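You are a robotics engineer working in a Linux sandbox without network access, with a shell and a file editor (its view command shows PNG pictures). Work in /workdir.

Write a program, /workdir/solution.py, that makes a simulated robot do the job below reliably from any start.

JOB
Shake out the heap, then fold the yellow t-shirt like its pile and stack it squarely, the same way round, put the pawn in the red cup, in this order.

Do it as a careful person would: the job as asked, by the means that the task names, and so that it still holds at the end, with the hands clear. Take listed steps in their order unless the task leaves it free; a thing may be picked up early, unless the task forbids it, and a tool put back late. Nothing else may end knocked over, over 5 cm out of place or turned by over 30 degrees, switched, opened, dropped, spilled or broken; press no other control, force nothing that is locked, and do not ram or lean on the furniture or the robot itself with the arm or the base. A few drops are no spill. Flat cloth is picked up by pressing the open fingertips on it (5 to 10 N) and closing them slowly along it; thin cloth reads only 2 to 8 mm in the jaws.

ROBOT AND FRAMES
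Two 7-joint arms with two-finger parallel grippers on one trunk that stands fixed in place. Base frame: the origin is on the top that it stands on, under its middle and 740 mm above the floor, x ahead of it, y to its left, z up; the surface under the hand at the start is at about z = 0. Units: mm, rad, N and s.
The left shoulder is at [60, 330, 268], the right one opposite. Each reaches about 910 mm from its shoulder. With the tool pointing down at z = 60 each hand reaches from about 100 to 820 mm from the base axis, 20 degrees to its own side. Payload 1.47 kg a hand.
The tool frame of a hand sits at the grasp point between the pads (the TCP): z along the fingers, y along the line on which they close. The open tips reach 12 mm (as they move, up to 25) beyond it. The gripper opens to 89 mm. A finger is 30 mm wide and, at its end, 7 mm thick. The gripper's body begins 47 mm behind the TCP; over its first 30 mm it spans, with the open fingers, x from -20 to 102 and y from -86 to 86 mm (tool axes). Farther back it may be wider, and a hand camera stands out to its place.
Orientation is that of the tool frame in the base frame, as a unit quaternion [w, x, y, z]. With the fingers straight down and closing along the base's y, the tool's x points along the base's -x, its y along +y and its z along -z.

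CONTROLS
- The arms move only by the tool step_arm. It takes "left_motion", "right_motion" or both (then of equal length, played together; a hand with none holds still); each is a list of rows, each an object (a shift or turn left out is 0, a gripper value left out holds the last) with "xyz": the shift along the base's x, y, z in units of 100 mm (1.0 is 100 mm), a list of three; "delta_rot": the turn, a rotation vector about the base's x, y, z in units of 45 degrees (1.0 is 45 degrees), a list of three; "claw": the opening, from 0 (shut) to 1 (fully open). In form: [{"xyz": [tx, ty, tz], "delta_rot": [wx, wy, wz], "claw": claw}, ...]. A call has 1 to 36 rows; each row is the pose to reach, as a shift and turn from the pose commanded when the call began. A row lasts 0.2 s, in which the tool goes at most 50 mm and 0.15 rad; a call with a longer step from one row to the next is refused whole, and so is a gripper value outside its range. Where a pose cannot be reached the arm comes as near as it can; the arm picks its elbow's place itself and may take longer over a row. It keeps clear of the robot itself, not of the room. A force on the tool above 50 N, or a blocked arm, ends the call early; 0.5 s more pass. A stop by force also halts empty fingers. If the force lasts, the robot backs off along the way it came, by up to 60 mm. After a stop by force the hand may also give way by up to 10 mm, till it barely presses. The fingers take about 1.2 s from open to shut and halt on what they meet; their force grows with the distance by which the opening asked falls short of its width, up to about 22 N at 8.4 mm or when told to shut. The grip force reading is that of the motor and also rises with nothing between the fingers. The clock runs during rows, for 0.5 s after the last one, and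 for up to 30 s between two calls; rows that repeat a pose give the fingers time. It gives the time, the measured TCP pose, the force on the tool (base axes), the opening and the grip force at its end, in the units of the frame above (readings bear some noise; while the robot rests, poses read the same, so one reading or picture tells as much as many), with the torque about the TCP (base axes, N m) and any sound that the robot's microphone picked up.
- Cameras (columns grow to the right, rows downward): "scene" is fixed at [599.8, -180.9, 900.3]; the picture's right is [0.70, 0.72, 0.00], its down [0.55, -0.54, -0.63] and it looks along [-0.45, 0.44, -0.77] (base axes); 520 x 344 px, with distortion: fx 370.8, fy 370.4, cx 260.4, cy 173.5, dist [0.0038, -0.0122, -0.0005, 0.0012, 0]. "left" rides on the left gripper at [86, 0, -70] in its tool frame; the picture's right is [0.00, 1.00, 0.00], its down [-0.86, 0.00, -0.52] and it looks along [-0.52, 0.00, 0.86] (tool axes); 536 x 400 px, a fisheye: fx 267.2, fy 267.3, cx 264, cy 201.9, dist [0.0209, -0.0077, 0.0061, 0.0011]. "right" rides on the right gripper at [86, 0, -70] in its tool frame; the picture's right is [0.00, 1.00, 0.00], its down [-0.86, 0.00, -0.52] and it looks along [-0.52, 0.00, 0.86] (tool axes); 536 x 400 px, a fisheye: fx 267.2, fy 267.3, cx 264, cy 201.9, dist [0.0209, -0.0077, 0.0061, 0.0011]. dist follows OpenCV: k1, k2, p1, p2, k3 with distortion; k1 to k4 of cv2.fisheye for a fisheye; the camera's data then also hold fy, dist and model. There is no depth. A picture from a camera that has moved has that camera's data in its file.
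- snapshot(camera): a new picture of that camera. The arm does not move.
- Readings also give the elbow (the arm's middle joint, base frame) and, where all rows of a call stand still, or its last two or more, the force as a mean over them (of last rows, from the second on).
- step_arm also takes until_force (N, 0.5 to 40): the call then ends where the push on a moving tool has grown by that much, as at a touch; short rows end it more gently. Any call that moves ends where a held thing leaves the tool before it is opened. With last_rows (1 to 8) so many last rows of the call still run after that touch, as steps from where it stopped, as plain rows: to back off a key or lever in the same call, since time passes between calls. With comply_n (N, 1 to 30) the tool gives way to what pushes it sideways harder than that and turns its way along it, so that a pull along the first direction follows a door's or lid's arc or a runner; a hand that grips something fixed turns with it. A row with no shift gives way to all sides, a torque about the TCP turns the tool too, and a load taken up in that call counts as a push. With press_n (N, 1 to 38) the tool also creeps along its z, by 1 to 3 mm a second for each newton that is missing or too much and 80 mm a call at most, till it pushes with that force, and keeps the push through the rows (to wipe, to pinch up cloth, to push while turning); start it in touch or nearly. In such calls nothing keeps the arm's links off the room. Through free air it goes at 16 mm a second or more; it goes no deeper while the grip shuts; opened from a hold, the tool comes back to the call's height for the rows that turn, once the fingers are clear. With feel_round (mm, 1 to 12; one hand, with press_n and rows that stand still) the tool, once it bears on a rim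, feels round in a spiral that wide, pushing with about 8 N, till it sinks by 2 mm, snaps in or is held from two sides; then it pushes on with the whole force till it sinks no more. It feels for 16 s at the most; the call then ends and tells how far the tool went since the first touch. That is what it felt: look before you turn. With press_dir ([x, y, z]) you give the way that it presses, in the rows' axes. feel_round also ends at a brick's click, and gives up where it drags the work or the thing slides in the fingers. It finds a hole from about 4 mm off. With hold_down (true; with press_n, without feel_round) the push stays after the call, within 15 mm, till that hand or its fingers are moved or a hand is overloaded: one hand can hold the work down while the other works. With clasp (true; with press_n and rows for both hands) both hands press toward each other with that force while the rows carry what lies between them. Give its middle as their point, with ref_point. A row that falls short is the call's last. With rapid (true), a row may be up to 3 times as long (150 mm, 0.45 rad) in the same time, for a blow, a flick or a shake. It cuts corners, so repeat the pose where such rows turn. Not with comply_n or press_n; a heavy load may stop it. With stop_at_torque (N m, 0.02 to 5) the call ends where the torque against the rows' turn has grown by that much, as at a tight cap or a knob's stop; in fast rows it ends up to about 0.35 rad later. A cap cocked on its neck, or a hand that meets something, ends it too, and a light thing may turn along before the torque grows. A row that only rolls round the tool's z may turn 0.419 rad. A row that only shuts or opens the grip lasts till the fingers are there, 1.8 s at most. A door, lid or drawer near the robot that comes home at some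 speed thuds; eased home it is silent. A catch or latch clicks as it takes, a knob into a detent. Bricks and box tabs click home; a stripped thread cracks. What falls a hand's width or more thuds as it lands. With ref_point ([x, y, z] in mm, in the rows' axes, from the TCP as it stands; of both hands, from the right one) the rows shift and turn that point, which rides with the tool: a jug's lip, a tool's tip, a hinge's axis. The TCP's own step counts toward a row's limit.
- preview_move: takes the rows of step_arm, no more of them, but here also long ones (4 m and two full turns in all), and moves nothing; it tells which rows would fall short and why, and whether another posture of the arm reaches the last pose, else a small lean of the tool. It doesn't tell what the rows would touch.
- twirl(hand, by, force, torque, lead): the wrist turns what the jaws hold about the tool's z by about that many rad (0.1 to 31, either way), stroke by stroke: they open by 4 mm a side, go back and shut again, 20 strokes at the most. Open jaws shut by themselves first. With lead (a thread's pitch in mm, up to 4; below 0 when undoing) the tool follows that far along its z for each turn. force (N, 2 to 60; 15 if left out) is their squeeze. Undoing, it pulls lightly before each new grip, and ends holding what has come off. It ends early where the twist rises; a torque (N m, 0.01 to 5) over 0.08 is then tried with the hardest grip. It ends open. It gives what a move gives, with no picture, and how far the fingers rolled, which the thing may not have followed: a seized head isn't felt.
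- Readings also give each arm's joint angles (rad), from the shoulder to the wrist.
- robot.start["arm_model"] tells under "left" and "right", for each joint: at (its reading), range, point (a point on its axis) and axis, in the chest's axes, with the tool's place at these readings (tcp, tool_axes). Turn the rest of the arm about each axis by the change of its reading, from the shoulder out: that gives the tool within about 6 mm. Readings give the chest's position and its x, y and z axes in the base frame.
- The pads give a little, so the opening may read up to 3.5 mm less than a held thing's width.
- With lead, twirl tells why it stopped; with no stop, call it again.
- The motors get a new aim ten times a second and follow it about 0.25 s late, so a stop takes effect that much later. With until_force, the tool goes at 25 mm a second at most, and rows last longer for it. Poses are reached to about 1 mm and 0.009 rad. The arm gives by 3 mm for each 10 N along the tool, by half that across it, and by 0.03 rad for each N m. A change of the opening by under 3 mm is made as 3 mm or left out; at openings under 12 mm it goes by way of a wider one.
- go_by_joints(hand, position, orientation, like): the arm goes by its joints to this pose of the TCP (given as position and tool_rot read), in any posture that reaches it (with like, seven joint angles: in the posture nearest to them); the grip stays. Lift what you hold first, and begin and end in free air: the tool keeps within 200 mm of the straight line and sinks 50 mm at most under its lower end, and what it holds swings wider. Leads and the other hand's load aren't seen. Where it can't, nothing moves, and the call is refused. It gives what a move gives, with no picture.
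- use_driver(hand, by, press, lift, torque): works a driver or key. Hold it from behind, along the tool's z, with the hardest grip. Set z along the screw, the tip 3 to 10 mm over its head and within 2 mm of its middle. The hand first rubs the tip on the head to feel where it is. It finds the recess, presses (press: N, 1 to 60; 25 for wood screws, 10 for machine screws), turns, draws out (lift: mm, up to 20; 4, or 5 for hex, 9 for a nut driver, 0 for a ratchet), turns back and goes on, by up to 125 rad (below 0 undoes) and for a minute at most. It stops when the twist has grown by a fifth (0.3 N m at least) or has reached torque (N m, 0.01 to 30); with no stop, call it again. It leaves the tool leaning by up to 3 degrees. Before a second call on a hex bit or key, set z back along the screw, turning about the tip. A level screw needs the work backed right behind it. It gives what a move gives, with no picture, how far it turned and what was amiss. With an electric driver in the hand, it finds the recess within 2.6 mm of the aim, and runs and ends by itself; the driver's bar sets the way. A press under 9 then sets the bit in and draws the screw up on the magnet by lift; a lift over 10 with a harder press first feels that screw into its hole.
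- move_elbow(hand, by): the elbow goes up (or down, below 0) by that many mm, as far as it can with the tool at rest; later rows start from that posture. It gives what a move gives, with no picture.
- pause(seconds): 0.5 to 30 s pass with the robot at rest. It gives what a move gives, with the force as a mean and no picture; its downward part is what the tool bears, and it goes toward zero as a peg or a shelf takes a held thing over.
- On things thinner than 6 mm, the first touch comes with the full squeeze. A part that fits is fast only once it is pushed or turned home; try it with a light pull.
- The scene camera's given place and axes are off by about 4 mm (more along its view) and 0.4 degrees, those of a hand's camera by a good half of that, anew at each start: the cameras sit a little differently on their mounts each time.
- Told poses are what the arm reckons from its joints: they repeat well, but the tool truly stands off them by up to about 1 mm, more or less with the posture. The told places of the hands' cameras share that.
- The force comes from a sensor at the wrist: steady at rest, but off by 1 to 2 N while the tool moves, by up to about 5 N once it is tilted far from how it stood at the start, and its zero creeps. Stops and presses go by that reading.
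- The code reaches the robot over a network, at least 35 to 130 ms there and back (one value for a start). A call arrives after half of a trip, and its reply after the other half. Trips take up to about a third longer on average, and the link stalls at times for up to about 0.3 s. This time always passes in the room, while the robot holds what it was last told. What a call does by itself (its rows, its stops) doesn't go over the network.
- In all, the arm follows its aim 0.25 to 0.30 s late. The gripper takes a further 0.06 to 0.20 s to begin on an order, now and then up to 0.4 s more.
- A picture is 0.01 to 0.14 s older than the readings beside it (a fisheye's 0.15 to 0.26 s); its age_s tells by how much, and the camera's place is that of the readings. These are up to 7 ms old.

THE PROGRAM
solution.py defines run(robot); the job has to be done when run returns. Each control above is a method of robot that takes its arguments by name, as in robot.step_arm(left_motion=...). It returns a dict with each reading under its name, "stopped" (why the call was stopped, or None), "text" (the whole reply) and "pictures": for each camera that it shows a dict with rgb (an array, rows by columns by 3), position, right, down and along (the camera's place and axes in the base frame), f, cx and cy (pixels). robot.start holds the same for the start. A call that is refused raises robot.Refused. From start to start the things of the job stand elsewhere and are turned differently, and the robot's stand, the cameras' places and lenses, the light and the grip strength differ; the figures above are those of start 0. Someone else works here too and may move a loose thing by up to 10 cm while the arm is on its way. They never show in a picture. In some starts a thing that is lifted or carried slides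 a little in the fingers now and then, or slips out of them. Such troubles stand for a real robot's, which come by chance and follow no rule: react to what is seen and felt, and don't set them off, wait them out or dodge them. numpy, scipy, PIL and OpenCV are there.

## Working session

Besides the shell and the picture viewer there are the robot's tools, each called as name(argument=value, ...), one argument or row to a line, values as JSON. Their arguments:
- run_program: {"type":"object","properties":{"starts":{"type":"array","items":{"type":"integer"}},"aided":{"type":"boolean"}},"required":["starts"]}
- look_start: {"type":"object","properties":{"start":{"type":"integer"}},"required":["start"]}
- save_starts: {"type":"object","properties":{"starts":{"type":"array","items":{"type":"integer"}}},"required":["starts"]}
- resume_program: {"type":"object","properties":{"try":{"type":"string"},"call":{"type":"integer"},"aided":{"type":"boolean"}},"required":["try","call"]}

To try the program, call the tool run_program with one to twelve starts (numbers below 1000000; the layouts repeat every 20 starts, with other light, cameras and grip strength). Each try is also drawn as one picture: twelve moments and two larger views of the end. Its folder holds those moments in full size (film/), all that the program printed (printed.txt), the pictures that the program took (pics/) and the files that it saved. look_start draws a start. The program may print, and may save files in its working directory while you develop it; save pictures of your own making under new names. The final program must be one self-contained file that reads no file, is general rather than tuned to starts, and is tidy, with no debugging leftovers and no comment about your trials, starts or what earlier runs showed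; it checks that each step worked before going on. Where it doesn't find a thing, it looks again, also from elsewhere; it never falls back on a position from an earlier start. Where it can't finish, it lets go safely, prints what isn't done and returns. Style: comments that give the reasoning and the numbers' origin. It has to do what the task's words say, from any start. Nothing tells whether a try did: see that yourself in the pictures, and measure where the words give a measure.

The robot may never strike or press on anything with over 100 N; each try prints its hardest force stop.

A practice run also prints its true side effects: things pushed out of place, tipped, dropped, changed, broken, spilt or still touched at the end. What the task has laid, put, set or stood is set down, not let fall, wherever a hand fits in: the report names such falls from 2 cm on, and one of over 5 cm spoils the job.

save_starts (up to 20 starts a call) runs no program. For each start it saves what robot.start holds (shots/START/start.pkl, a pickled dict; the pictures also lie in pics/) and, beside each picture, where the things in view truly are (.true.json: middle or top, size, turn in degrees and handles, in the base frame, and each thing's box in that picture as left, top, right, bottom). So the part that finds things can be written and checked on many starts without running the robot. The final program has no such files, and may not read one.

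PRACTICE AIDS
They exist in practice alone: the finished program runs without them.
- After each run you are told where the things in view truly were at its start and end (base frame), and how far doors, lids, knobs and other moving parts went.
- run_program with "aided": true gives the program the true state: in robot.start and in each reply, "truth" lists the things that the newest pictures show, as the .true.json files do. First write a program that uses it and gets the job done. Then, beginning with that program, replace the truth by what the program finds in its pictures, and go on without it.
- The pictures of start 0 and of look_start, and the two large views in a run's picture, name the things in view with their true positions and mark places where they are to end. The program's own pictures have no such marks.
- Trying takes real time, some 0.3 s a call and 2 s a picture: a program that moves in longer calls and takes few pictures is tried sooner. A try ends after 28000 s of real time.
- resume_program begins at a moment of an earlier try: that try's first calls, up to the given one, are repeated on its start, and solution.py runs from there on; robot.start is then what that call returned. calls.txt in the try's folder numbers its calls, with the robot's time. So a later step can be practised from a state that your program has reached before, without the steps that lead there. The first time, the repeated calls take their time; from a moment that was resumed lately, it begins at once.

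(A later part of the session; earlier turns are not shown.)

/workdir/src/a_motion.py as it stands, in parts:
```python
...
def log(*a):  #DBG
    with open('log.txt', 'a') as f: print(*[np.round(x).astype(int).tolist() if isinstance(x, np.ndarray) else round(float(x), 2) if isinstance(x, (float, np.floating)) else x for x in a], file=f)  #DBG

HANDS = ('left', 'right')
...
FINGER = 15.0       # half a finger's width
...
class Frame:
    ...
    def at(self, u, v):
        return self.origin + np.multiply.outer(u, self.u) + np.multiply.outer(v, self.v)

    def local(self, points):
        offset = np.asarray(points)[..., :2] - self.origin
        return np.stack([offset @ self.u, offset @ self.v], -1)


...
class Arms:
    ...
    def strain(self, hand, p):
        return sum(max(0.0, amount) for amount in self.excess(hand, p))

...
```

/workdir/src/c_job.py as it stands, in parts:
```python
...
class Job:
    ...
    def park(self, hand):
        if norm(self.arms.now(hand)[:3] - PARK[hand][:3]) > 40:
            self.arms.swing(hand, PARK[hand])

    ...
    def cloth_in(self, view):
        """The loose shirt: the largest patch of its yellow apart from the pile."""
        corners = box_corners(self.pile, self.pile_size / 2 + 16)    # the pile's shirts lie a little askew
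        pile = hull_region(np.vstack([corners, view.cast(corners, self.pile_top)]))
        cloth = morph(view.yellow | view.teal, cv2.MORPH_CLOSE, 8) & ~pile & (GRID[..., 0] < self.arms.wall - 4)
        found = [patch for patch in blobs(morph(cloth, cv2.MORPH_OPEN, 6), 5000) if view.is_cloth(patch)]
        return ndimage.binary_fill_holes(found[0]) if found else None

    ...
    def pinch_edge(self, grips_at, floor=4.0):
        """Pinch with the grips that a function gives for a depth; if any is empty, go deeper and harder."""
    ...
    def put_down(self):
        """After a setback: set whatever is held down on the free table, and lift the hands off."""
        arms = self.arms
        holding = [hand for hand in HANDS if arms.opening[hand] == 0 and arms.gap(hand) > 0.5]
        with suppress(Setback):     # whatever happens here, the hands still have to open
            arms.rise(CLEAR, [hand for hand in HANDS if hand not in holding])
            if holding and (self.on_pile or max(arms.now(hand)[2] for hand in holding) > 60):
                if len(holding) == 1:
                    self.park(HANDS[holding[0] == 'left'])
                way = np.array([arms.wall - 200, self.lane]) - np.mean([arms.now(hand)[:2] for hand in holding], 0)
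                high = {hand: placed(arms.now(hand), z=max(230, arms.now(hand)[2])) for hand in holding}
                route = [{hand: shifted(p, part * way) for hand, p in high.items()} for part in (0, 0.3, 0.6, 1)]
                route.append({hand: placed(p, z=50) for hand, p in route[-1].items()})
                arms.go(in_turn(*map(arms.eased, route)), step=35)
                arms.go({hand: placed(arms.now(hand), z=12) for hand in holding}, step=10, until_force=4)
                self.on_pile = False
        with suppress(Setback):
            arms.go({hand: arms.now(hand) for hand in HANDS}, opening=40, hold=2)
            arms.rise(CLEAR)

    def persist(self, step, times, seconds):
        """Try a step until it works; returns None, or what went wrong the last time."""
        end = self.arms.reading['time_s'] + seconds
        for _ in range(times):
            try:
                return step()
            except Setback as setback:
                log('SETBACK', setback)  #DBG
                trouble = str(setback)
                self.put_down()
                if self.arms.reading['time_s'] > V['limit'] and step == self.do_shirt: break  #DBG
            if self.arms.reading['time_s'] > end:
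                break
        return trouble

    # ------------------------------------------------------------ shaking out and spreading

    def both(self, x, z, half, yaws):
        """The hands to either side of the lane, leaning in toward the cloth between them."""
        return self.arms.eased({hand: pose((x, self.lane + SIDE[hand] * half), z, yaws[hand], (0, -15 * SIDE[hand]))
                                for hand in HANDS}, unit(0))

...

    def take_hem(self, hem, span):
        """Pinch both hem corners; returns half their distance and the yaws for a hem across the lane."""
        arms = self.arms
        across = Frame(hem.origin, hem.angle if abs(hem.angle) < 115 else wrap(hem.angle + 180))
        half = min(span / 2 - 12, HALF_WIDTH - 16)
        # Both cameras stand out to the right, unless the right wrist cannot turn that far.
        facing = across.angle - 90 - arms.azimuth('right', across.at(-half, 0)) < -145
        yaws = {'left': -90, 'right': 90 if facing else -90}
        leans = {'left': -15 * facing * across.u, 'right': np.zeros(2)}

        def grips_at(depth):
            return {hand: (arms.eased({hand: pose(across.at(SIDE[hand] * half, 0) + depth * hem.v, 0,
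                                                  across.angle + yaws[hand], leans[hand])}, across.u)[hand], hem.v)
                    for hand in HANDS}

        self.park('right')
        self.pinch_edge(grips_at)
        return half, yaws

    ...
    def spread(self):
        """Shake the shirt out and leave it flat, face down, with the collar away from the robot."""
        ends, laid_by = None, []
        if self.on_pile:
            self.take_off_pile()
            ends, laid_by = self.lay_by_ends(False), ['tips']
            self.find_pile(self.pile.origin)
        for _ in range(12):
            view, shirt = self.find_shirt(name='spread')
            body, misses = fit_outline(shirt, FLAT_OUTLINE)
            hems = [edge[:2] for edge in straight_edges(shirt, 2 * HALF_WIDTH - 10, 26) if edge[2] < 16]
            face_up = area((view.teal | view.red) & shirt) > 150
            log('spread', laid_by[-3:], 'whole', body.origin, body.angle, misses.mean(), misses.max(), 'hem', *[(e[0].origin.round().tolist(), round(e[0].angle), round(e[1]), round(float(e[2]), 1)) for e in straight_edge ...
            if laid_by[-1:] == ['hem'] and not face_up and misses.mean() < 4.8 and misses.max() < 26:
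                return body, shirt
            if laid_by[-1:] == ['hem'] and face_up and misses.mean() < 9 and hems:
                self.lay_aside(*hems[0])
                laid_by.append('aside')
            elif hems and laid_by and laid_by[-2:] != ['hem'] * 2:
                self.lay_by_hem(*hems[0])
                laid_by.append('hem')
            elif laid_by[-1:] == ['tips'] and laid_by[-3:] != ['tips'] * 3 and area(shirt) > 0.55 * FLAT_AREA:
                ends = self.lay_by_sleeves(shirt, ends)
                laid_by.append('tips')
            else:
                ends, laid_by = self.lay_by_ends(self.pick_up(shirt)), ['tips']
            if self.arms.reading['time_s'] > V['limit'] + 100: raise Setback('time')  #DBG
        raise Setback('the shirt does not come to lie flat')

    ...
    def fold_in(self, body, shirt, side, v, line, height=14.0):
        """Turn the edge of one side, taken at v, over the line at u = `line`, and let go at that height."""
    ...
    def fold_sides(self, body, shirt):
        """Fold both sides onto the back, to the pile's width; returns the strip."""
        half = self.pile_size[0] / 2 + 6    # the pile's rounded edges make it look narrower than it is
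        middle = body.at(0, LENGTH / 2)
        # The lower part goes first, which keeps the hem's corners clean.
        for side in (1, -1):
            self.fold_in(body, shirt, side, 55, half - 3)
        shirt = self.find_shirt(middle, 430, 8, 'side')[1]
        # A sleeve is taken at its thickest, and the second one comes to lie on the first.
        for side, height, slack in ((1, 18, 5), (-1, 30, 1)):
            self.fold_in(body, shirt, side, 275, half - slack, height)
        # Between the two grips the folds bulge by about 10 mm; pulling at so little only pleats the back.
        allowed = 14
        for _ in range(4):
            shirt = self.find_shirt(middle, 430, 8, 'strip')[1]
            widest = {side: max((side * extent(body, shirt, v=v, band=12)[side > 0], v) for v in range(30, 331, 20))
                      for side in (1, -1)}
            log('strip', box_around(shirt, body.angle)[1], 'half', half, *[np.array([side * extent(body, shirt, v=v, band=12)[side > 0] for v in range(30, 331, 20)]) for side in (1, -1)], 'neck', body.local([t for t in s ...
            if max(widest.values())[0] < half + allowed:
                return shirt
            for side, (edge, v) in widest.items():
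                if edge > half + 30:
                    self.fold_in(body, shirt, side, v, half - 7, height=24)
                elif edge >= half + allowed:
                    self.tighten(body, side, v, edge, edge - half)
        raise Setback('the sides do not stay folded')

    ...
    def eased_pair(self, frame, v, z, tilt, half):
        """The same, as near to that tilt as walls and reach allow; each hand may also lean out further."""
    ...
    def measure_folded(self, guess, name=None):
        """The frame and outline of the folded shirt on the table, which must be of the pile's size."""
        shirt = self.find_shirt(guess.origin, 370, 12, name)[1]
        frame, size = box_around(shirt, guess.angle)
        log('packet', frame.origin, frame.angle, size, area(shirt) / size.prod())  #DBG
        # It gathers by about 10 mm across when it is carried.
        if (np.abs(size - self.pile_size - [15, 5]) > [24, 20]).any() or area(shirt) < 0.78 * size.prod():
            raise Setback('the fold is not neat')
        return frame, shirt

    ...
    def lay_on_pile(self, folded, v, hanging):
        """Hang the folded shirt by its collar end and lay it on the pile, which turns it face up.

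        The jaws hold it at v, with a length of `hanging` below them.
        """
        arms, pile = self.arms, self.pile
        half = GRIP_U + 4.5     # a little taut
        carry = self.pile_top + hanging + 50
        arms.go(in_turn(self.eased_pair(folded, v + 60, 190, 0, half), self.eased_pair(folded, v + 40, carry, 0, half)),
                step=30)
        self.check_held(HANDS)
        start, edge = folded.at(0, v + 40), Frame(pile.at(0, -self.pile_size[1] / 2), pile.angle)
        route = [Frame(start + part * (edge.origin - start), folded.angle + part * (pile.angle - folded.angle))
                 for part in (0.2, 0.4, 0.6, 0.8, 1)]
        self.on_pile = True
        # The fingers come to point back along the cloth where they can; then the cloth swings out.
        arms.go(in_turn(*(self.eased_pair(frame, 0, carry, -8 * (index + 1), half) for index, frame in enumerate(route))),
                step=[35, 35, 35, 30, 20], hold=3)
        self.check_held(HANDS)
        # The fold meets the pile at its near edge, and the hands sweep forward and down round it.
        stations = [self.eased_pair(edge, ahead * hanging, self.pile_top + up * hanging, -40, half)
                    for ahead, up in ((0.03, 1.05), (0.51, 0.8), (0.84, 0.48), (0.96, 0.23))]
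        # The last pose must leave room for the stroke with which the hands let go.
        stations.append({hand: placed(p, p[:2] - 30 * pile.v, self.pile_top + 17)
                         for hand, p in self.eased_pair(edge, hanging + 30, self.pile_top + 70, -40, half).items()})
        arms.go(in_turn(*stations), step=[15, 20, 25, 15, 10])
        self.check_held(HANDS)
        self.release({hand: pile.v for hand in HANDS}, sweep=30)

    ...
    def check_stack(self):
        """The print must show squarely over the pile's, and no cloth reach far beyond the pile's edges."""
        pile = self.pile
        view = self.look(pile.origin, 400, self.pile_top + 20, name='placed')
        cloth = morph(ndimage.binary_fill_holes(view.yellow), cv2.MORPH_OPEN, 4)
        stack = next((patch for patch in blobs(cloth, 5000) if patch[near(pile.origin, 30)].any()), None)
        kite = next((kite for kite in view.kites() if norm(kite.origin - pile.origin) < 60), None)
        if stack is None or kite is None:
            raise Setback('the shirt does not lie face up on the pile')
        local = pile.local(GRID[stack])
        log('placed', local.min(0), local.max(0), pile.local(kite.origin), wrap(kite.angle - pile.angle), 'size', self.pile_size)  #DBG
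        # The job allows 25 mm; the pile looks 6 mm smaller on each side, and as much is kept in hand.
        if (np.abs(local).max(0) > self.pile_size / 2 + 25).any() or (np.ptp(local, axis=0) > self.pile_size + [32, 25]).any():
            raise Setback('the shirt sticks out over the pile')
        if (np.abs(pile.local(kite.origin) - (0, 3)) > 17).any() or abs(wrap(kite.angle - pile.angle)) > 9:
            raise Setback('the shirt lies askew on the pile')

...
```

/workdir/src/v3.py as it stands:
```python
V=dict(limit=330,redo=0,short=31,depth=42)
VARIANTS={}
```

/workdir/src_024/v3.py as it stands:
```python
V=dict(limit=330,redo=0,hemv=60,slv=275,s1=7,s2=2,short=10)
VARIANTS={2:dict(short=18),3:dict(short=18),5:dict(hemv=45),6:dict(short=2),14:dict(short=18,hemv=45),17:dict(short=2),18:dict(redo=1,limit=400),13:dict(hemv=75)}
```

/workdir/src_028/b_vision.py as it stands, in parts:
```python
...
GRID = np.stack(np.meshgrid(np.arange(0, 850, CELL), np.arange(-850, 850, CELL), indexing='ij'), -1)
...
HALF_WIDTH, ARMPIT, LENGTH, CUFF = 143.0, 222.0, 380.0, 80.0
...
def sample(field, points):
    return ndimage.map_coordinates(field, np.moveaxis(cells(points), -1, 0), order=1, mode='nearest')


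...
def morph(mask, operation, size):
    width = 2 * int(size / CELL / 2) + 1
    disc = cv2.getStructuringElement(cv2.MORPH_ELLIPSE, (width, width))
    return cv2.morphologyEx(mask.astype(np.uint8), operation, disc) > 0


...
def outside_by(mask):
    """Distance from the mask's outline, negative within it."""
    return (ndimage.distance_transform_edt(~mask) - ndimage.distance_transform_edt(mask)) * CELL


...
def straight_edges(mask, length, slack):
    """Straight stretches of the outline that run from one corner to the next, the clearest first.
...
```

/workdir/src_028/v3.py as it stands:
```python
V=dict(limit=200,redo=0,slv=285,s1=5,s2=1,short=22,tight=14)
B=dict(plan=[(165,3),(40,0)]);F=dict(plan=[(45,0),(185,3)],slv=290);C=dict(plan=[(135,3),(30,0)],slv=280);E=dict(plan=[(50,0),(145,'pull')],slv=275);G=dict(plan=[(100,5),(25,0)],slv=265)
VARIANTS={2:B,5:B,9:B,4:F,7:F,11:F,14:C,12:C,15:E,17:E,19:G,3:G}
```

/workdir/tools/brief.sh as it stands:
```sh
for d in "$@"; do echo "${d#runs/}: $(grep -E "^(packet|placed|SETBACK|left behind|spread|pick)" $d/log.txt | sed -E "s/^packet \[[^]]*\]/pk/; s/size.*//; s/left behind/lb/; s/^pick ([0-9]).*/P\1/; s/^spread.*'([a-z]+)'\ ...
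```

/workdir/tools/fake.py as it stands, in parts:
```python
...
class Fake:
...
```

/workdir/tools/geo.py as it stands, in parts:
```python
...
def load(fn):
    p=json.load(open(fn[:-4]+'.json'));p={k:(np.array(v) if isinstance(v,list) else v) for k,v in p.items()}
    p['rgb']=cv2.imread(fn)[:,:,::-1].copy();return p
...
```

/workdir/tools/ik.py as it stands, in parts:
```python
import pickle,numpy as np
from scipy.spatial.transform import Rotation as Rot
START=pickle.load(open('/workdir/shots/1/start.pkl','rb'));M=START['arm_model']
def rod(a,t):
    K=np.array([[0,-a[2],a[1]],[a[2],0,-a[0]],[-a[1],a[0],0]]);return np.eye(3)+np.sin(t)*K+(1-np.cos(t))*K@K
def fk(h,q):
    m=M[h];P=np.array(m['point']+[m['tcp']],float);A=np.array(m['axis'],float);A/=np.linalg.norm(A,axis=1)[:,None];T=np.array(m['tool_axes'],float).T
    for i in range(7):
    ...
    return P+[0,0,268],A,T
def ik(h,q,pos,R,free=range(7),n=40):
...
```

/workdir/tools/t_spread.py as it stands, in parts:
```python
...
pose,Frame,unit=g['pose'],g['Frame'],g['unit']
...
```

View /tmp/s.png

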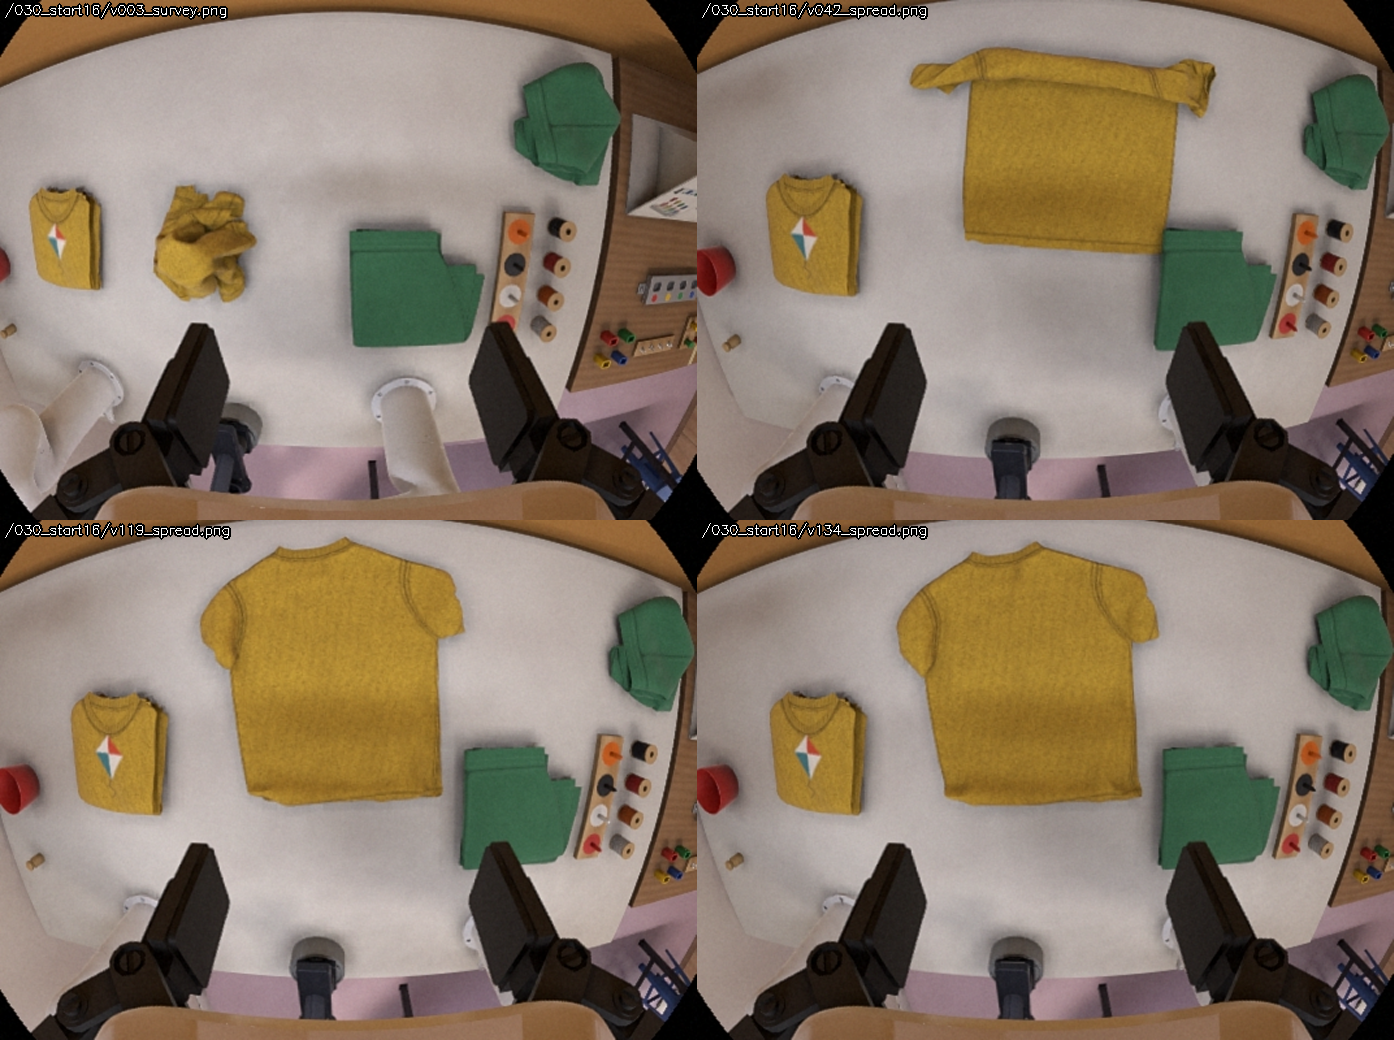

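```bash
cd /workdir && cat tools/brief.sh; grep -H -E "^placed|^packet|^held|^left behind" runs/030_start*/log.txt | sed 's#runs/030_start##; s#/log.txt##' | cut -c1-150; python3 tools/t_placed.py runs/030_start*
```

```text
for d in "$@"; do echo "${d#runs/}: $(grep -E "^(packet|placed|SETBACK|left behind|spread|pick)" $d/log.txt | sed -E "s/^packet \[[^]]*\]/pk/; s/size.*//; s/left behind/lb/; s/^pick ([0-9]).*/P\1/; s/^spread.*'([a-z]+)'\] whole \[[^]]*\] [-0-9.]+ ([0-9]+)[.0-9]* .*print ([0-9]+).*/\1(\2,\3)/; s/^spread \[\].*/S/; s/, /,/g" | cut -c1-70 | tr '\n' '|')"; done
11:packet [551, -254] -0.0 [202, 204] 0.82
11:packet [512, -177] 42.14 [198, 202] 0.83
11:left behind 3.33
11:held -53.64 64
11:placed [-91, -100] [93, 89] [-1, -6] 0.35 size [166, 189]
13:packet [555, -314] -5.08 [206, 200] 0.83
14:packet [543, -253] -1.3 [192, 206] 0.84
14:packet [508, -179] 45.91 [188, 203] 0.85
14:left behind 4.34
14:held -54.43 64
14:placed [-84, -90] [97, 96] [-1, 8] 1.8 size [166, 190]
15:packet [553, -178] 1.43 [199, 191] 0.82
15:packet [514, -156] 46.04 [195, 191] 0.83
15:left behind 5.83
15:held -51.42 64
15:placed [-89, -97] [101, 91] [-7, -10] -4.39 size [166, 188]
17:packet [564, -231] 1.27 [202, 193] 0.82
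17:packet [520, -156] 45.0 [197, 193] 0.84
17:left behind 6.49
17:held -50.93 64
17:placed [-94, -96] [102, 90] [9, -6] 0.99 size [165, 187]
18:packet [553, -167] -2.54 [202, 198] 0.8
18:packet [514, -153] 49.54 [196, 195] 0.82
18:left behind -0.0
18:held -50.76 64
18:placed [-90, -96] [101, 90] [-6, -3] -3.49 size [166, 189]
2:packet [550, -168] -1.25 [204, 200] 0.84
2:packet [507, -154] 53.13 [198, 197] 0.85
2:left behind 10.89
2:held -45.12 64
2:placed [-94, -100] [95, 85] [5, -10] 1.64 size [165, 188]
23:packet [602, -189] -7.43 [195, 194] 0.82
23:packet [563, -155] 45.88 [188, 190] 0.85
23:left behind 3.33
23:held -47.93 64
23:placed [-92, -93] [86, 100] [7, -12] 5.55 size [166, 188]
4:packet [592, -175] 0.0 [208, 206] 0.82
6:packet [604, -46] 3.01 [195, 206] 0.85
6:packet [560, -144] 47.73 [193, 203] 0.87
6:left behind 4.17
6:held -50.4 64
6:placed [-98, -102] [96, 85] [3, -12] 5.38 size [166, 188]
9:packet [591, -188] -5.57 [197, 201] 0.81
9:packet [559, -157] 46.01 [192, 197] 0.83
9:left behind 15.45
9:held -46.84 64
9:placed [-84, -104] [102, 86] [-10, -17] -5.5 size [165, 189]
9:packet [602, -174] -0.0 [190, 194] 0.82
9:packet [562, -153] 45.0 [187, 196] 0.8
9:left behind 8.89
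9:held -50.25 64
9:placed [-86, -97] [97, 86] [-6, -7] -2.99 size [166, 189]
030_start11/v125_placed.json c [  1 -15] z 55.0 top 82.0 near [[-97, -80], [84, -101]] far [[-78, 80], [87, 71]] neck [-9 80] 0.28
030_start14/v124_placed.json c [ 1 -6] z 56.0 top 80.0 near [[-82, -87], [93, -81]] far [[-80, 83], [73, 92]] neck [-14  92] 0.27
030_start15/v119_placed.json c [ -1 -12] z 54.0 top 81.0 near [[-91, -90], [99, -83]] far [[-80, 86], [79, 92]] neck [-20  78] 0.29
030_start17/v140_placed.json c [  4 -12] z 54.0 top 82.0 near [[-100, -83], [99, -86]] far [[-85, 76], [81, 90]] neck [ 7 82] 0.29
030_start18/v122_placed.json c [ -1 -10] z 55.0 top 89.0 near [[-91, -91], [100, -82]] far [[-88, 73], [83, 91]] neck [-13  78] 0.28
030_start2/v122_placed.json  c [ -5 -15] z 53.0 top 83.0 near [[-97, -90], [94, -90]] far [[-92, 82], [83, 83]] neck [-6 80] 0.29
030_start23/v140_placed.json c [ -4 -10] z 53.0 top 79.0 near [[-94, -83], [83, -86]] far [[-76, 104], [80, 94]] neck [ 9 76] 0.29
030_start6/v133_placed.json  c [  0 -17] z 54.0 top 79.0 near [[-96, -90], [92, -99]] far [[-82, 81], [86, 80]] neck [11 76] 0.29
030_start9/v119_placed.json  c [  3 -20] z 55.0 top 80.0 near [[-82, -96], [96, -91]] far [[-77, 67], [86, 73]] neck [-19  72] 0.27
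030_start9/v275_placed.json  c [ -1 -14] z 57.0 top 84.0 near [[-88, -82], [96, -82]] far [[-77, 70], [81, 84]] neck [-12  79] 0.26
[ -0.6 -13.1 -92.8 -88.4  94.9 -85.8 -79.8  80.3  81.9  86.8 -10.1  78.3]
[ 2.4  3.9  6.1  4.8  5.5  6.7  5.1  9.8  3.9  7.8 11.1  4.9]
```

```bash
cd /workdir && cp -r src src_030 && python3 - <<'E'
import re
p='src/c_job.py'; s=open(p).read()
def rep(a,b):
    global s
    assert s.count(a)==1,(s.count(a),a)
    s=s.replace(a,b)

# hem grips: a method of their own, so that a hem can be tried for reach before it is chosen
rep('''    def take_hem(self, hem, span):
        """Pinch both hem corners; returns half their distance and the yaws for a hem across the lane."""
        arms = self.arms
''','''    def hem_grips(self, hem, span):
        """Half the distance of the grips at a hem, the yaws for a hem across the lane, and the grips for a depth."""
        arms = self.arms
''')
rep('''                    for hand in HANDS}

        self.park('right')
        self.pinch_edge(grips_at)
        return half, yaws
''','''                    for hand in HANDS}

        return half, yaws, grips_at

    def hems_in(self, view, shirt):
        """Edges that look like the hem and that both hands reach, without ends that lie against other things."""
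        others = morph(view.seen & ~view.pale & ~shirt & (GRID[..., 0] < self.arms.wall - 10), cv2.MORPH_OPEN, 20)
        room = outside_by(others)
        hems = []
        for hem, span, flaws in straight_edges(shirt, 2 * HALF_WIDTH - 10, 26):
            u = np.linspace(-span / 2, span / 2, 60)
            free = u[sample(room, hem.at(u, 5)) > FINGER + 5]    # the grips lie another 12 mm farther in
            if flaws < 16 and len(free) > 45:
                hem, span = Frame(hem.at((free[0] + free[-1]) / 2, 0), hem.angle), free[-1] - free[0]
                if all(self.arms.strain(hand, p) < 15 for hand, (p, _) in self.hem_grips(hem, span)[2](22).items()):
                    hems.append((hem, span))
        return hems

    def take_hem(self, hem, span):
        half, yaws, grips_at = self.hem_grips(hem, span)
        self.park('right')
        self.pinch_edge(grips_at)
        return half, yaws
''')
rep('''            hems = [edge[:2] for edge in straight_edges(shirt, 2 * HALF_WIDTH - 10, 26) if edge[2] < 16]
''','''            hems = self.hems_in(view, shirt)
''')
rep("self.fold_in(body, shirt, side, 55, half - 3)","self.fold_in(body, shirt, side, 55, half - 5)")
rep("((1, 18, 5), (-1, 30, 1))","((1, 18, 7), (-1, 30, 2))")
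rep("- [15, 5]) > [24, 20])","- [15, 14]) > [27, 17])")
rep("self.eased_pair(edge, hanging + 30, self.pile_top + 70","self.eased_pair(edge, hanging + 35, self.pile_top + 70")
rep("pile.local(kite.origin) - (0, 3)","pile.local(kite.origin) - (0, -3)")
open(p,'w').write(s)
E
echo "V=dict(limit=330,redo=0,short=39,depth=47)
VARIANTS={}" > src/v3.py
cat tools/env.py; cat tools/t_spread.py; cat tools/fake.py | head -80
```

```text
import sys,glob,json,pickle,os
sys.path.insert(0,'/workdir/tools')
from geo import load
from sheet import sheet
def src(*names):
    g={}
    exec(''.join(open(f'/workdir/src/{n}.py').read() for n in names),g);g['log']=lambda *a:None;return g
import sys;sys.path.insert(0,'/workdir/tools')
from fake import *;from env import src
g=src('a_motion','b_vision','v3','c_job');g['Arms'].note=lambda *a:None
pose,Frame,unit=g['pose'],g['Frame'],g['unit']
class F2(Fake):
    def reading(s):
        r=Fake.reading(s)
        for h in s.o: r[h+'_opening']=max(3,s.o[h])
        return r
def trial(wall,lane,free=455):
    f=F2();j=g['Job'](f);a=j.arms;a.reading=f.reading();a.wall=wall;a.free_y=free;j.lane=lane;a.picture=lambda *a:None;g['View']=lambda *a:None
    def step(name,fn):
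        f.reset();r=''
        try: fn()
        except g['Setback'] as e: r=str(e)
        m=f.m
        if r or m['left']>488 or m['far']-wall>-8 or m['err']>3 or m['q7']>2.9 or '-v' in sys.argv:
            print(wall,lane,name,f"left {m['left']:.0f} far {m['far']-wall:.0f} q6 {m['q6']:.2f} err {m['err']:.0f} q7 {m['q7']:.2f} q4 {m['q4']:.2f}-{m['q4max']:.2f}",r)
    for h in f.q: a.by_joints(h,g['PARK'][h])
    A=lambda *v:np.array(v,float)
    for inw in (-90,-50,-130):
        step('tipR',lambda:j.pinch_tip('right',A(wall-155,lane-240),unit(90)))
        step('ropeview',lambda:a.swing('left',a.vantage('left',(wall-185,lane+120),380)))
        step(f'tipL{inw}',lambda:j.pinch_tip('left',A(wall-100,lane+165),unit(inw)))
        step(f'tips{inw}',lambda:j.lay_by_tips(190))
        step('look',lambda:j.look((wall-220,lane),480))
    for dy,inw in ((120,-45),(150,-20),(0,0),(60,-70)):
        j.park('right');step(f'apexL{dy}',lambda:j.pinch_tip('left',A(wall-360,lane+dy),unit(inw)))
        step('slvR',lambda:j.pinch_tip('right',A(wall-70,lane-220),unit(120)))
        step(f'sleeves{dy}',lambda:j.lay_by_tips(190))
        step('look',lambda:j.look((wall-220,lane),480))
    for dx,dy,an in ((-350,0,0),(-400,0,0),(-300,40,-27),(-300,-60,30),(-200,-150,65),(-200,150,-65),(-100,0,180)):
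        step(f'hem{dx,dy,an}',lambda:j.lay_by_hem(Frame((wall+dx,lane+dy),an),278))
        step('look',lambda:j.look((wall-220,lane),480))
    step('aside',lambda:j.lay_aside(Frame((wall-400,lane),0),278));step('look',lambda:j.look((wall-220,lane),480))
    step('after aside',lambda:j.lay_by_hem(Frame((wall-250,lane+130),-100),278));step('look',lambda:j.look((wall-220,lane),480))
    body=Frame((wall-405,lane),0);strip=g['hull_region'](g['box_corners'](Frame(body.at(0,190),0),(90,192)))
    step('fold_up',lambda:j.fold_up(body,strip));step('look',lambda:j.look((wall-125,lane),370))
    step('spin',lambda:j.spin(Frame((wall-125,lane),0)))
for w,l,fr in ((678,-160,455),(678,-205,455),(678,-295,455),(728,-175,455),(728,-50,600)): trial(w,l,fr)
# kinematic stand-in for the robot: follows rows by pseudo-inverse, records clearances
import sys;sys.path.insert(0,'/workdir/tools')
import numpy as np,copy
from ik import fk,ik,START
from scipy.spatial.transform import Rotation as Rot
HULL=np.array([[104,0,-85],[104,0,-115],[-65,0,-125],[-65,0,-165],[0,62,-75],[0,-62,-75],[0,50,-270],[0,-50,-270],[50,0,-270],[-50,0,-270]],float)+[0,0,24.5]
class Fake:
    class Refused(Exception): pass
    def __init__(s):
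        s.start=START;s.q={h:np.array(START[h+'_joint angles']) for h in('left','right')};s.o={'left':89,'right':89};s.reset()
    def reset(s): s.m=dict(left=0,far=0,q6=9,err=0,q7=0,q4=9,q4max=0);s.trace=[]
    def rec(s,h,err=0):
        P,A,T=fk(h,s.q[h]);q=s.q[h];m=s.m
        if h=='left':
            n=A[3][:2]/np.linalg.norm(A[3][:2]);n=n*np.sign(n[1]);b=-298*np.sin(q[1])
            y=330+b*np.sin(q[0])+115*abs(n[1])+60*abs(n[0]);m['left']=max(m['left'],y);s.trace.append((round(y),P[7].round().tolist(),q.round(2).tolist()))
        m['far']=max(m['far'],(P[7]+HULL@T.T)[:,0].max());m['q6']=min(m['q6'],abs(q[5]));m['err']=max(m['err'],err*300);m['q7']=max(m['q7'],abs(q[6]));m['q4']=min(m['q4'],q[3]);m['q4max']=max(m['q4max'],q[3])
    def reading(s):
        r=dict(stopped=None,text='',time_s=0)
        for h in s.q:
            P,A,T=fk(h,s.q[h]);x,y,z,w=Rot.from_matrix(T).as_quat()
            r.update({h+'_position':P[7],h+'_tool_rot':[w,x,y,z],h+'_joint angles':s.q[h].tolist(),h+'_opening':max(5,s.o[h]),h+'_contact_force':[0,0,0],h+'_elbow':P[3]})
        return r
    def step_arm(s,**k):
        for h in s.q:
            if h+'_motion' not in k: continue
            P,A,T=fk(h,s.q[h])
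            for row in k[h+'_motion']:
                s.q[h],e,_=ik(h,s.q[h],P[7]+100*np.array(row['xyz']),Rot.from_rotvec(45*np.array(row['delta_rot']),degrees=True).as_matrix()@T,n=12);s.o[h]=89*row['claw'];s.rec(h,e)
        return s.reading()
    def go_by_joints(s,hand,position,orientation,like):
        w,x,y,z=orientation;q,e,_=ik(hand,like,np.array(position),Rot.from_quat([x,y,z,w]).as_matrix())
        q0=s.q[hand]
        for t in np.linspace(0,1,9)[1:]: s.q[hand]=q0+t*(q-q0);s.rec(hand,e)
        return s.reading()
PILES={0:(399,292,24),1:(211,98,-12),2:(230,102,-10),3:(402,108,9),4:(428,140,-15),5:(274,69,15),6:(391,278,22),7:(345,107,12),8:(257,69,-9),9:(308,105,-13),10:(350,10,-9),11:(316,35,14),12:(254,98,8),13:(319,-10,26),14:(321,35,20),15:(296,102,3),16:(396,312,-7),17:(376,67,27),18:(192,108,-4),19:(330,-2,-19)}
```

```bash
cd /workdir && cat > tools/t_hems.py <<'E'
import sys;sys.path.insert(0,'/workdir/tools')
from fake import *;from env import src,load
import glob,re,time
g=src('a_motion','b_vision','v3','c_job');g['Arms'].note=lambda *a:None
Frame=g['Frame'];n=0
for d in sys.argv[1:]:
    L=open(d+'/log.txt').read()
    m=re.search(r'^wall (\S+) lane (\S+)',L,re.M);pm=re.search(r'^pile \[(-?\d+), (-?\d+)\] (\S+) \[(\d+), (\d+)\] (\S+)',L,re.M)
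    if not m: continue
    j=g['Job'](Fake());a=j.arms;a.wall=float(m[1]);j.lane=float(m[2]);a.free_y=455
    j.pile=Frame((float(pm[1]),float(pm[2])),float(pm[3]));j.pile_size=np.array([float(pm[4]),float(pm[5])]);j.pile_top=float(pm[6])
    for f in sorted(glob.glob(d+'/v*_spread.png'))[1:]:
        v=g['View'](load(f));s=j.cloth_in(v)
        if s is None: continue
        old=[e for e in g['straight_edges'](s,276,26) if e[2]<16];t=time.time();new=j.hems_in(v,s);t=time.time()-t
        n+=bool(old)
        if len(old)!=len(new) or old and (abs(old[0][1]-new[0][1])>1):
            print(f,[(e[0].origin.round().tolist(),round(e[0].angle),round(e[1])) for e in old],'->',[(e[0].origin.round().tolist(),round(e[0].angle),round(e[1])) for e in new],round(t,2))
print(n)
E
python3 tools/t_hems.py runs/030_start* runs/029_start* runs/028_start* runs/027_start*
```

```text
runs/030_start13/v186_spread.png [([489.0, -496.0], 104, 262)] -> [] 0.03
runs/030_start16/v042_spread.png [([368.0, -89.0], -5, 279)] -> [([369.0, -79.0], -5, 260)] 0.03
runs/030_start16/v058_spread.png [([369.0, -86.0], -5, 276)] -> [([370.0, -77.0], -5, 257)] 0.02
runs/029_start16/v042_spread.png [([378.0, -77.0], -4, 278)] -> [([378.0, -75.0], -4, 274)] 0.02Traceback (most recent call last):
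  File "/workdir/tools/t_hems.py", line 7, in <module>
    L=open(d+'/log.txt').read()
      ~~~~^^^^^^^^^^^^^^
FileNotFoundError: [Errno 2] No such file or directory: 'runs/027_start*/log.txt'
```

```bash
cd /workdir && ls runs/030_start16 | grep -v "^v[0-9]"; cat runs/030_start16/printed.txt; grep -h "limit at" runs/0[12]*/log.txt runs/030*/log.txt | cut -c1-60,200-460 | tail; sed -n 44,50p runs/030_start16/calls.txt | cut -c1-300
```

```text
calls.txt
film
film.png
log.txt
pics
printed.txt
solution.py
Not done: the yellow t-shirt is not neatly stacked on its pile (time).
[51] t=103.2 r=592 swing L[614, 106, 252, -25, 8, -3] F[-4, s are from after the stop); th
SETBACK stopped (left hand): the force on the tool passed it
[83] t=166.4 r=898 swing L[619, 97, 270, -29, 9, -4] F[-2, 0 are from after the stop); th
SETBACK stopped (left hand): the force on the tool passed it
[128] t=243.0 r=1309 pinch R[470, -345, 7, -59, 17, 10] F[0,he readings are from after the
SETBACK stopped in row 5 (right hand): the force on the tool
[95] t=185.4 r=1212 pinch R[331, -239, 5, -89, 4, 12] F[1, 0 STOP stopped in row 4 (right hand): the force on the tool passed its limit at 50 N (the readings are from after the
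SETBACK stopped in row 4 (right hand): the force on the tool
[46] t=92.0 r=550 pinch L[385, 38, 22, -94, -1, 0] F[-1, 1,  STOP stopped in row 5 (right hand): the force on the tool passed its limit at 50 N (the readings are from after the
SETBACK stopped in row 5 (right hand): the force on the tool
44 87.4 s go_by_joints
45 90.4 s go_by_joints
46 92.0 s step_arm
47 94.7 s step_arm
48 96.7 s step_arm
49 98.4 s step_arm
50 100.2 s go_by_joints
```

```bash
cd /workdir && grep -l "limit at" runs/0[12]*/log.txt runs/030*/log.txt; grep -B4 "limit at" runs/02*/log.txt | cut -c1-260 | head -40
```

```text
runs/017_start10/log.txt
runs/018_start0/log.txt
runs/018_start1/log.txt
runs/018_start16/log.txt
runs/018_start5/log.txt
runs/022_start14/log.txt
runs/022_start19/log.txt
runs/022_start5/log.txt
runs/023_start10/log.txt
runs/029_start4/log.txt
runs/030_start16/log.txt
runs/022_start14/log.txt-[93] t=183.5 r=993 pinch R[282, -325, 5, -90, 0, 12] F[-1, -1, 6] o=4.6 q=[-0.5, -0.4, 0.5, 3.1, 0.8, 0.6, 0.8] L[282, -207, 4, -90, 0, -12] F[-1, 1, 5] o=2.7 q=[1.4, 0.6, -0.2, 2.0, 0.4, 0.4, -0.7]  
runs/022_start14/log.txt-[94] t=187.8 r=1041 fold_up L[606, -205, 14, -90, 8, -12] F[0, 0, 1] o=2.3 q=[0.9, 1.1, -0.3, 0.9, 0.4, 0.9, -1.0] R[604, -325, 17, -90, 8, 12] F[0, 0, 1] o=3.4 q=[-0.6, 0.5, 0.5, 2.1, -0.1, 0.5, 1.5]  
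runs/022_start14/log.txt-[95] t=190.2 r=1061 release L[617, -205, 78, -90, 8, -12] F[0, 0, 0] o=29.6 q=[0.9, 1.1, -0.3, 0.8, 0.4, 1.0, -1.0] R[617, -325, 82, -90, 8, 12] F[0, 0, 0] o=29.6 q=[-0.6, 0.4, 0.6, 2.0, 0.0, 0.7, 1.5]  
runs/022_start14/log.txt-[96] t=191.7 r=1063 rise L[617, -205, 121, -90, 8, -12] F[0, 0, 0] o=88.9 q=[0.9, 1.1, -0.3, 0.7, 0.4, 1.1, -0.9] R[617, -325, 120, -90, 8, 12] F[0, -1, 0] o=88.9 q=[-0.6, 0.3, 0.6, 2.0, 0.0, 0.8, 1.5]  
runs/022_start14/log.txt:[97] t=193.0 r=1066 swing L[632, -166, 173, -81, 11, -12] F[-3, 0, -2] o=88.2 q=[0.8, 0.9, -0.3, 0.9, 0.3, 1.1, -0.8]  STOP stopped (left hand): the force on the tool passed its limit at 50 N (the readings are from after the stop); th
runs/022_start14/log.txt:SETBACK stopped (left hand): the force on the tool passed its limit at 50 N (the readings are from after the stop); the commanded pose is now the measured one
runs/022_start14/log.txt-[98] t=195.0 r=1069 put_down L[630, -166, 173, -81, 9, -13] F[0, 0, 0] o=40.3 q=[0.8, 0.9, -0.3, 0.9, 0.3, 1.1, -0.8] R[616, -325, 119, -90, 8, 12] F[0, 0, 0] o=39.9 q=[-0.6, 0.3, 0.6, 2.0, 0.0, 0.8, 1.5]  
runs/022_start14/log.txt-[99] t=196.4 r=1071 rise L[629, -167, 171, -81, 9, -13] F[-3, 0, -2] o=88.5 q=[0.8, 0.9, -0.3, 0.9, 0.3, 1.1, -0.8] R[616, -325, 120, -90, 8, 12] F[0, 0, 0] o=88.9 q=[-0.6, 0.3, 0.6, 2.0, 0.0, 0.8, 1.5]  
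runs/022_start14/log.txt-[100] t=199.3 r=1076 swing R[431, -400, 301, 0, 0, 0] F[0, 0, 0] o=88.9 q=[-0.2, -0.3, 0.0, 2.1, 0.0, 1.4, -0.2]  
runs/022_start14/log.txt:[101] t=200.7 r=1079 swing L[631, -111, 231, -76, 10, -14] F[-6, 1, 0] o=88.9 q=[0.8, 0.7, -0.3, 1.1, 0.3, 1.1, -0.8]  STOP stopped (left hand): the force on the tool passed its limit at 50 N (the readings are from after the stop); th
runs/022_start14/log.txt:SETBACK stopped (left hand): the force on the tool passed its limit at 50 N (the readings are from after the stop); the commanded pose is now the measured one
--
runs/022_start19/log.txt-[147] t=300.4 r=1610 pinch R[284, -351, 6, -90, 0, 12] F[0, 0, 6] o=4.4 q=[-0.8, -0.4, 0.7, 3.0, 0.8, 0.6, 0.7] L[280, -229, 4, -90, 0, -12] F[0, 0, 4] o=3.2 q=[1.2, 0.6, -0.0, 1.9, 0.2, 0.5, -0.6]  
runs/022_start19/log.txt-[148] t=304.6 r=1648 fold_up L[591, -228, 17, -90, 8, -12] F[0, 0, 1] o=3.2 q=[0.8, 1.1, -0.1, 0.9, 0.2, 0.9, -0.8] R[590, -350, 17, -90, 8, 12] F[0, 0, 1] o=4.0 q=[-0.7, 0.5, 0.6, 2.1, -0.2, 0.5, 1.5]  
runs/022_start19/log.txt-[149] t=306.4 r=1659 release L[602, -228, 81, -90, 8, -12] F[0, 0, 0] o=30.4 q=[0.8, 1.1, -0.1, 0.7, 0.1, 1.1, -0.8] R[602, -350, 82, -90, 8, 12] F[0, 0, 0] o=30.0 q=[-0.8, 0.4, 0.7, 2.1, -0.1, 0.7, 1.5]  
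runs/022_start19/log.txt-[150] t=307.9 r=1663 rise L[603, -228, 120, -90, 8, -12] F[0, 1, 0] o=88.8 q=[0.8, 1.1, -0.1, 0.6, 0.1, 1.2, -0.8] R[601, -350, 120, -90, 8, 12] F[0, 0, 0] o=88.8 q=[-0.8, 0.3, 0.8, 2.0, -0.0, 0.8, 1.5]  
runs/022_start19/log.txt:[151] t=309.4 r=1665 swing L[637, -156, 215, -75, 12, -13] F[-1, 1, 0] o=81.2 q=[0.7, 0.8, -0.1, 0.9, 0.1, 1.1, -0.7]  STOP stopped (left hand): the force on the tool passed its limit at 58 N (the readings are from after the stop); th
runs/022_start19/log.txt:SETBACK stopped (left hand): the force on the tool passed its limit at 58 N (the readings are from after the stop); the commanded pose is now the measured one
runs/022_start19/log.txt-[152] t=311.4 r=1667 put_down L[635, -157, 211, -75, 11, -13] F[0, 0, 0] o=39.6 q=[0.7, 0.8, -0.1, 0.9, 0.1, 1.1, -0.7] R[601, -351, 120, -90, 8, 12] F[0, 0, 0] o=40.0 q=[-0.8, 0.3, 0.8, 2.0, -0.0, 0.7, 1.5]  
runs/022_start19/log.txt-[153] t=313.0 r=1669 rise L[633, -158, 209, -75, 11, -13] F[-4, 0, -1] o=88.0 q=[0.7, 0.8, -0.1, 0.9, 0.1, 1.1, -0.7] R[601, -351, 120, -90, 8, 12] F[0, 0, 0] o=88.8 q=[-0.8, 0.3, 0.8, 2.0, -0.0, 0.7, 1.5]  
runs/022_start19/log.txt-[154] t=315.7 r=1672 swing R[431, -400, 300, 0, 0, 0] F[0, 0, 0] o=88.8 q=[-0.2, -0.3, -0.0, 2.1, 0.0, 1.4, -0.2]  
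runs/022_start19/log.txt:[155] t=317.1 r=1673 swing L[637, -94, 266, -71, 12, -13] F[-1, 0, 0] o=88.4 q=[0.7, 0.6, -0.1, 1.1, 0.2, 1.1, -0.7]  STOP stopped (left hand): the force on the tool passed its limit at 50 N (the readings are from after the stop); th
runs/022_start19/log.txt:SETBACK stopped (left hand): the force on the tool passed its limit at 50 N (the readings are from after the stop); the commanded pose is now the measured one
--
runs/022_start5/log.txt-[49] snap right spread {'own_corners': [[457, -255, 13], [559, -438, 10], [286, -320, 4], [582, 5, 5]], 'neck': [368, -94, 3], 'top_z': 24, 'lies_open': 0.75}
runs/022_start5/log.txt-spread ['tips'] whole [416, -362] 73.68 15.68 56.67 hem ([340.0, -191.0], -20, 287, 20.9) area 89132.0 print 0.0
runs/022_start5/log.txt-sleeves [588, 4] [288, -322]
runs/022_start5/log.txt-[50] t=101.5 r=590 swing R[430, -400, 299, 0, 0, 0] F[0, 0, 0] o=88.7 q=[-0.2, -0.3, -0.0, 2.1, -0.0, 1.4, -0.2]  
runs/022_start5/log.txt:[51] t=103.2 r=592 swing L[614, 106, 252, -25, 8, -3] F[-4, 1, -2] o=88.7 q=[0.4, 0.3, 0.0, 1.6, 0.0, 1.1, -0.1]  STOP stopped (left hand): the force on the tool passed its limit at 50 N (the readings are from after the stop); th
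runs/022_start5/log.txt:SETBACK stopped (left hand): the force on the tool passed its limit at 50 N (the readings are from after the stop); the commanded pose is now the measured one
--
runs/022_start5/log.txt-[81] snap right spread {'own_corners': [[396, -334, 2], [560, -428, 19], [402, -192, 16], [392, -34, 7]], 'neck': [573, -37, 21], 'top_z': 30, 'lies_open': 0.57}
runs/022_start5/log.txt-spread ['tips'] whole [469, -386] 82.97 30.05 60.77 hem ([380.0, -182.0], -2, 295, 35.7) area 66316.0 print 0.0
runs/022_start5/log.txt-sleeves [594, -18] [374, -328]
runs/022_start5/log.txt-[82] t=164.6 r=895 swing R[430, -401, 300, 0, 0, 0] F[0, 0, 0] o=88.7 q=[-0.2, -0.3, -0.0, 2.1, -0.0, 1.4, -0.2]  
runs/022_start5/log.txt:[83] t=166.4 r=898 swing L[619, 97, 270, -29, 9, -4] F[-2, 0, 0] o=88.7 q=[0.4, 0.3, 0.0, 1.5, -0.0, 1.1, -0.1]  STOP stopped (left hand): the force on the tool passed its limit at 62 N (the readings are from after the stop); th
runs/022_start5/log.txt:SETBACK stopped (left hand): the force on the tool passed its limit at 62 N (the readings are from after the stop); the commanded pose is now the measured one
--
runs/023_start10/log.txt-packet [531, -267] 10.95 [174, 192] 0.91
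runs/023_start10/log.txt-[125] t=239.0 r=1281 swing R[462, -347, 124, -59, 13, 8] F[0, 0, 0] o=88.8 q=[-0.6, -0.3, 0.5, 2.6, 0.5, 0.6, 0.5]  
```

```bash
cd /workdir && grep -B5 -A3 "STOP.*limit at" runs/023_start10/log.txt runs/029_start4/log.txt | cut -c1-250
```

```text
runs/023_start10/log.txt-[124] snap right spun {'own_corners': [[432, -247, 9], [455, -314, 13], [564, -302, 20], [550, -218, 16]], 'neck': [450, -287, 2], 'top_z': 37, 'lies_open': 0.26}
runs/023_start10/log.txt-packet [531, -267] 10.95 [174, 192] 0.91
runs/023_start10/log.txt-[125] t=239.0 r=1281 swing R[462, -347, 124, -59, 13, 8] F[0, 0, 0] o=88.8 q=[-0.6, -0.3, 0.5, 2.6, 0.5, 0.6, 0.5]  
runs/023_start10/log.txt-[126] t=240.4 r=1286 pinch R[463, -349, 13, -59, 13, 8] F[0, 0, 0] o=52.0 q=[-0.6, 0.1, 0.6, 2.7, 0.5, 0.2, 0.5]  
runs/023_start10/log.txt-[127] t=241.6 r=1296 pinch R[465, -348, 6, -59, 13, 8] F[-2, 0, 5] o=52.0 q=[-0.6, 0.1, 0.5, 2.7, 0.5, 0.2, 0.5]  
runs/023_start10/log.txt:[128] t=243.0 r=1309 pinch R[470, -345, 7, -59, 17, 10] F[0, 0, 2] o=13.2 q=[-0.8, 0.2, 0.8, 2.7, 0.8, 0.1, 0.2]  STOP stopped in row 5 (right hand): the force on the tool passed its limit at 50 N (the readings are from after
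runs/023_start10/log.txt-SETBACK stopped in row 5 (right hand): the force on the tool passed its limit at 50 N (the readings are from after the stop); the commanded pose is now the measured one
runs/023_start10/log.txt-[129] t=245.0 r=1326 put_down L[520, 335, 470, 0, 30, 0] F[0, 0, -1] o=39.6 q=[0.0, -0.4, -0.0, 1.9, -0.0, 1.1, -0.0] R[470, -345, 7, -59, 17, 10] F[0, 0, 2] o=40.4 q=[-0.8, 0.2, 0.8, 2.7, 0.8, 0.1, 0.2]  
runs/023_start10/log.txt-[130] t=246.7 r=1334 rise L[520, 335, 470, 0, 30, 0] F[0, 0, 0] o=88.8 q=[0.0, -0.4, -0.0, 1.9, -0.0, 1.1, -0.0] R[470, -345, 119, -59, 17, 10] F[0, 0, 0] o=88.4 q=[-0.8, -0.3, 0.7, 2.6, 0.8, 0.6, 0.3]  
--
runs/029_start4/log.txt-[90] t=179.4 r=1186 rise R[327, -239, 119, -89, 0, 12] F[0, 0, 0] o=88.8 q=[-0.6, -0.8, 0.7, 2.8, 0.8, 1.1, 1.1] L[325, -119, 119, -89, 0, -12] F[0, 0, 0] o=88.4 q=[1.2, 0.2, -0.2, 2.2, 0.2, 0.7, -0.7]  
runs/029_start4/log.txt-[91] t=180.3 r=1187 swing R[322, -241, 128, -89, 0, 12] F[0, 0, -1] o=88.8 q=[-0.5, -0.8, 0.7, 2.8, 0.8, 1.2, 1.2]  
runs/029_start4/log.txt-[92] t=181.1 r=1188 swing L[320, -117, 127, -89, 0, -12] F[0, 0, 0] o=88.4 q=[1.2, 0.1, -0.2, 2.2, 0.2, 0.7, -0.7]  
runs/029_start4/log.txt-[93] t=182.8 r=1193 pinch R[322, -240, 10, -89, 0, 12] F[1, 0, 0] o=39.6 q=[-0.6, -0.3, 1.0, 2.9, 1.0, 0.6, 1.0] L[319, -117, 11, -89, 0, -12] F[0, 0, 1] o=39.9 q=[1.1, 0.4, -0.1, 2.2, 0.3, 0.4, -0.8]  
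runs/029_start4/log.txt-[94] t=184.0 r=1201 pinch R[325, -239, 4, -89, 1, 12] F[1, -1, 7] o=39.9 q=[-0.6, -0.3, 1.0, 2.9, 1.0, 0.5, 1.0] L[321, -120, 4, -89, 1, -12] F[0, 1, 5] o=39.9 q=[1.1, 0.4, -0.1, 2.2, 0.3, 0.4, -0.8]  
runs/029_start4/log.txt:[95] t=185.4 r=1212 pinch R[331, -239, 5, -89, 4, 12] F[1, 0, 4] o=11.2 q=[-0.6, -0.3, 1.0, 2.9, 1.1, 0.5, 1.0] L[327, -122, 5, -89, 4, -12] F[0, 0, 2] o=12.9 q=[1.1, 0.4, -0.1, 2.2, 0.3, 0.3, -0.8]  STOP stopped in row 4 (rig
runs/029_start4/log.txt-SETBACK stopped in row 4 (right hand): the force on the tool passed its limit at 50 N (the readings are from after the stop); the commanded pose is now the measured one
runs/029_start4/log.txt-[96] t=187.6 r=1228 put_down L[328, -121, 5, -89, 4, -12] F[0, 0, 1] o=39.9 q=[1.1, 0.4, -0.1, 2.2, 0.3, 0.3, -0.8] R[331, -239, 6, -89, 4, 12] F[0, 0, 0] o=39.9 q=[-0.6, -0.3, 1.0, 2.9, 1.1, 0.5, 1.0]  
runs/029_start4/log.txt-[97] t=188.9 r=1235 rise L[328, -120, 120, -89, 4, -12] F[0, 0, 0] o=88.8 q=[1.2, 0.1, -0.2, 2.2, 0.1, 0.6, -0.6] R[330, -239, 118, -89, 3, 12] F[0, 1, -1] o=88.8 q=[-0.5, -0.8, 0.7, 2.8, 0.8, 1.1, 1.2]  
```

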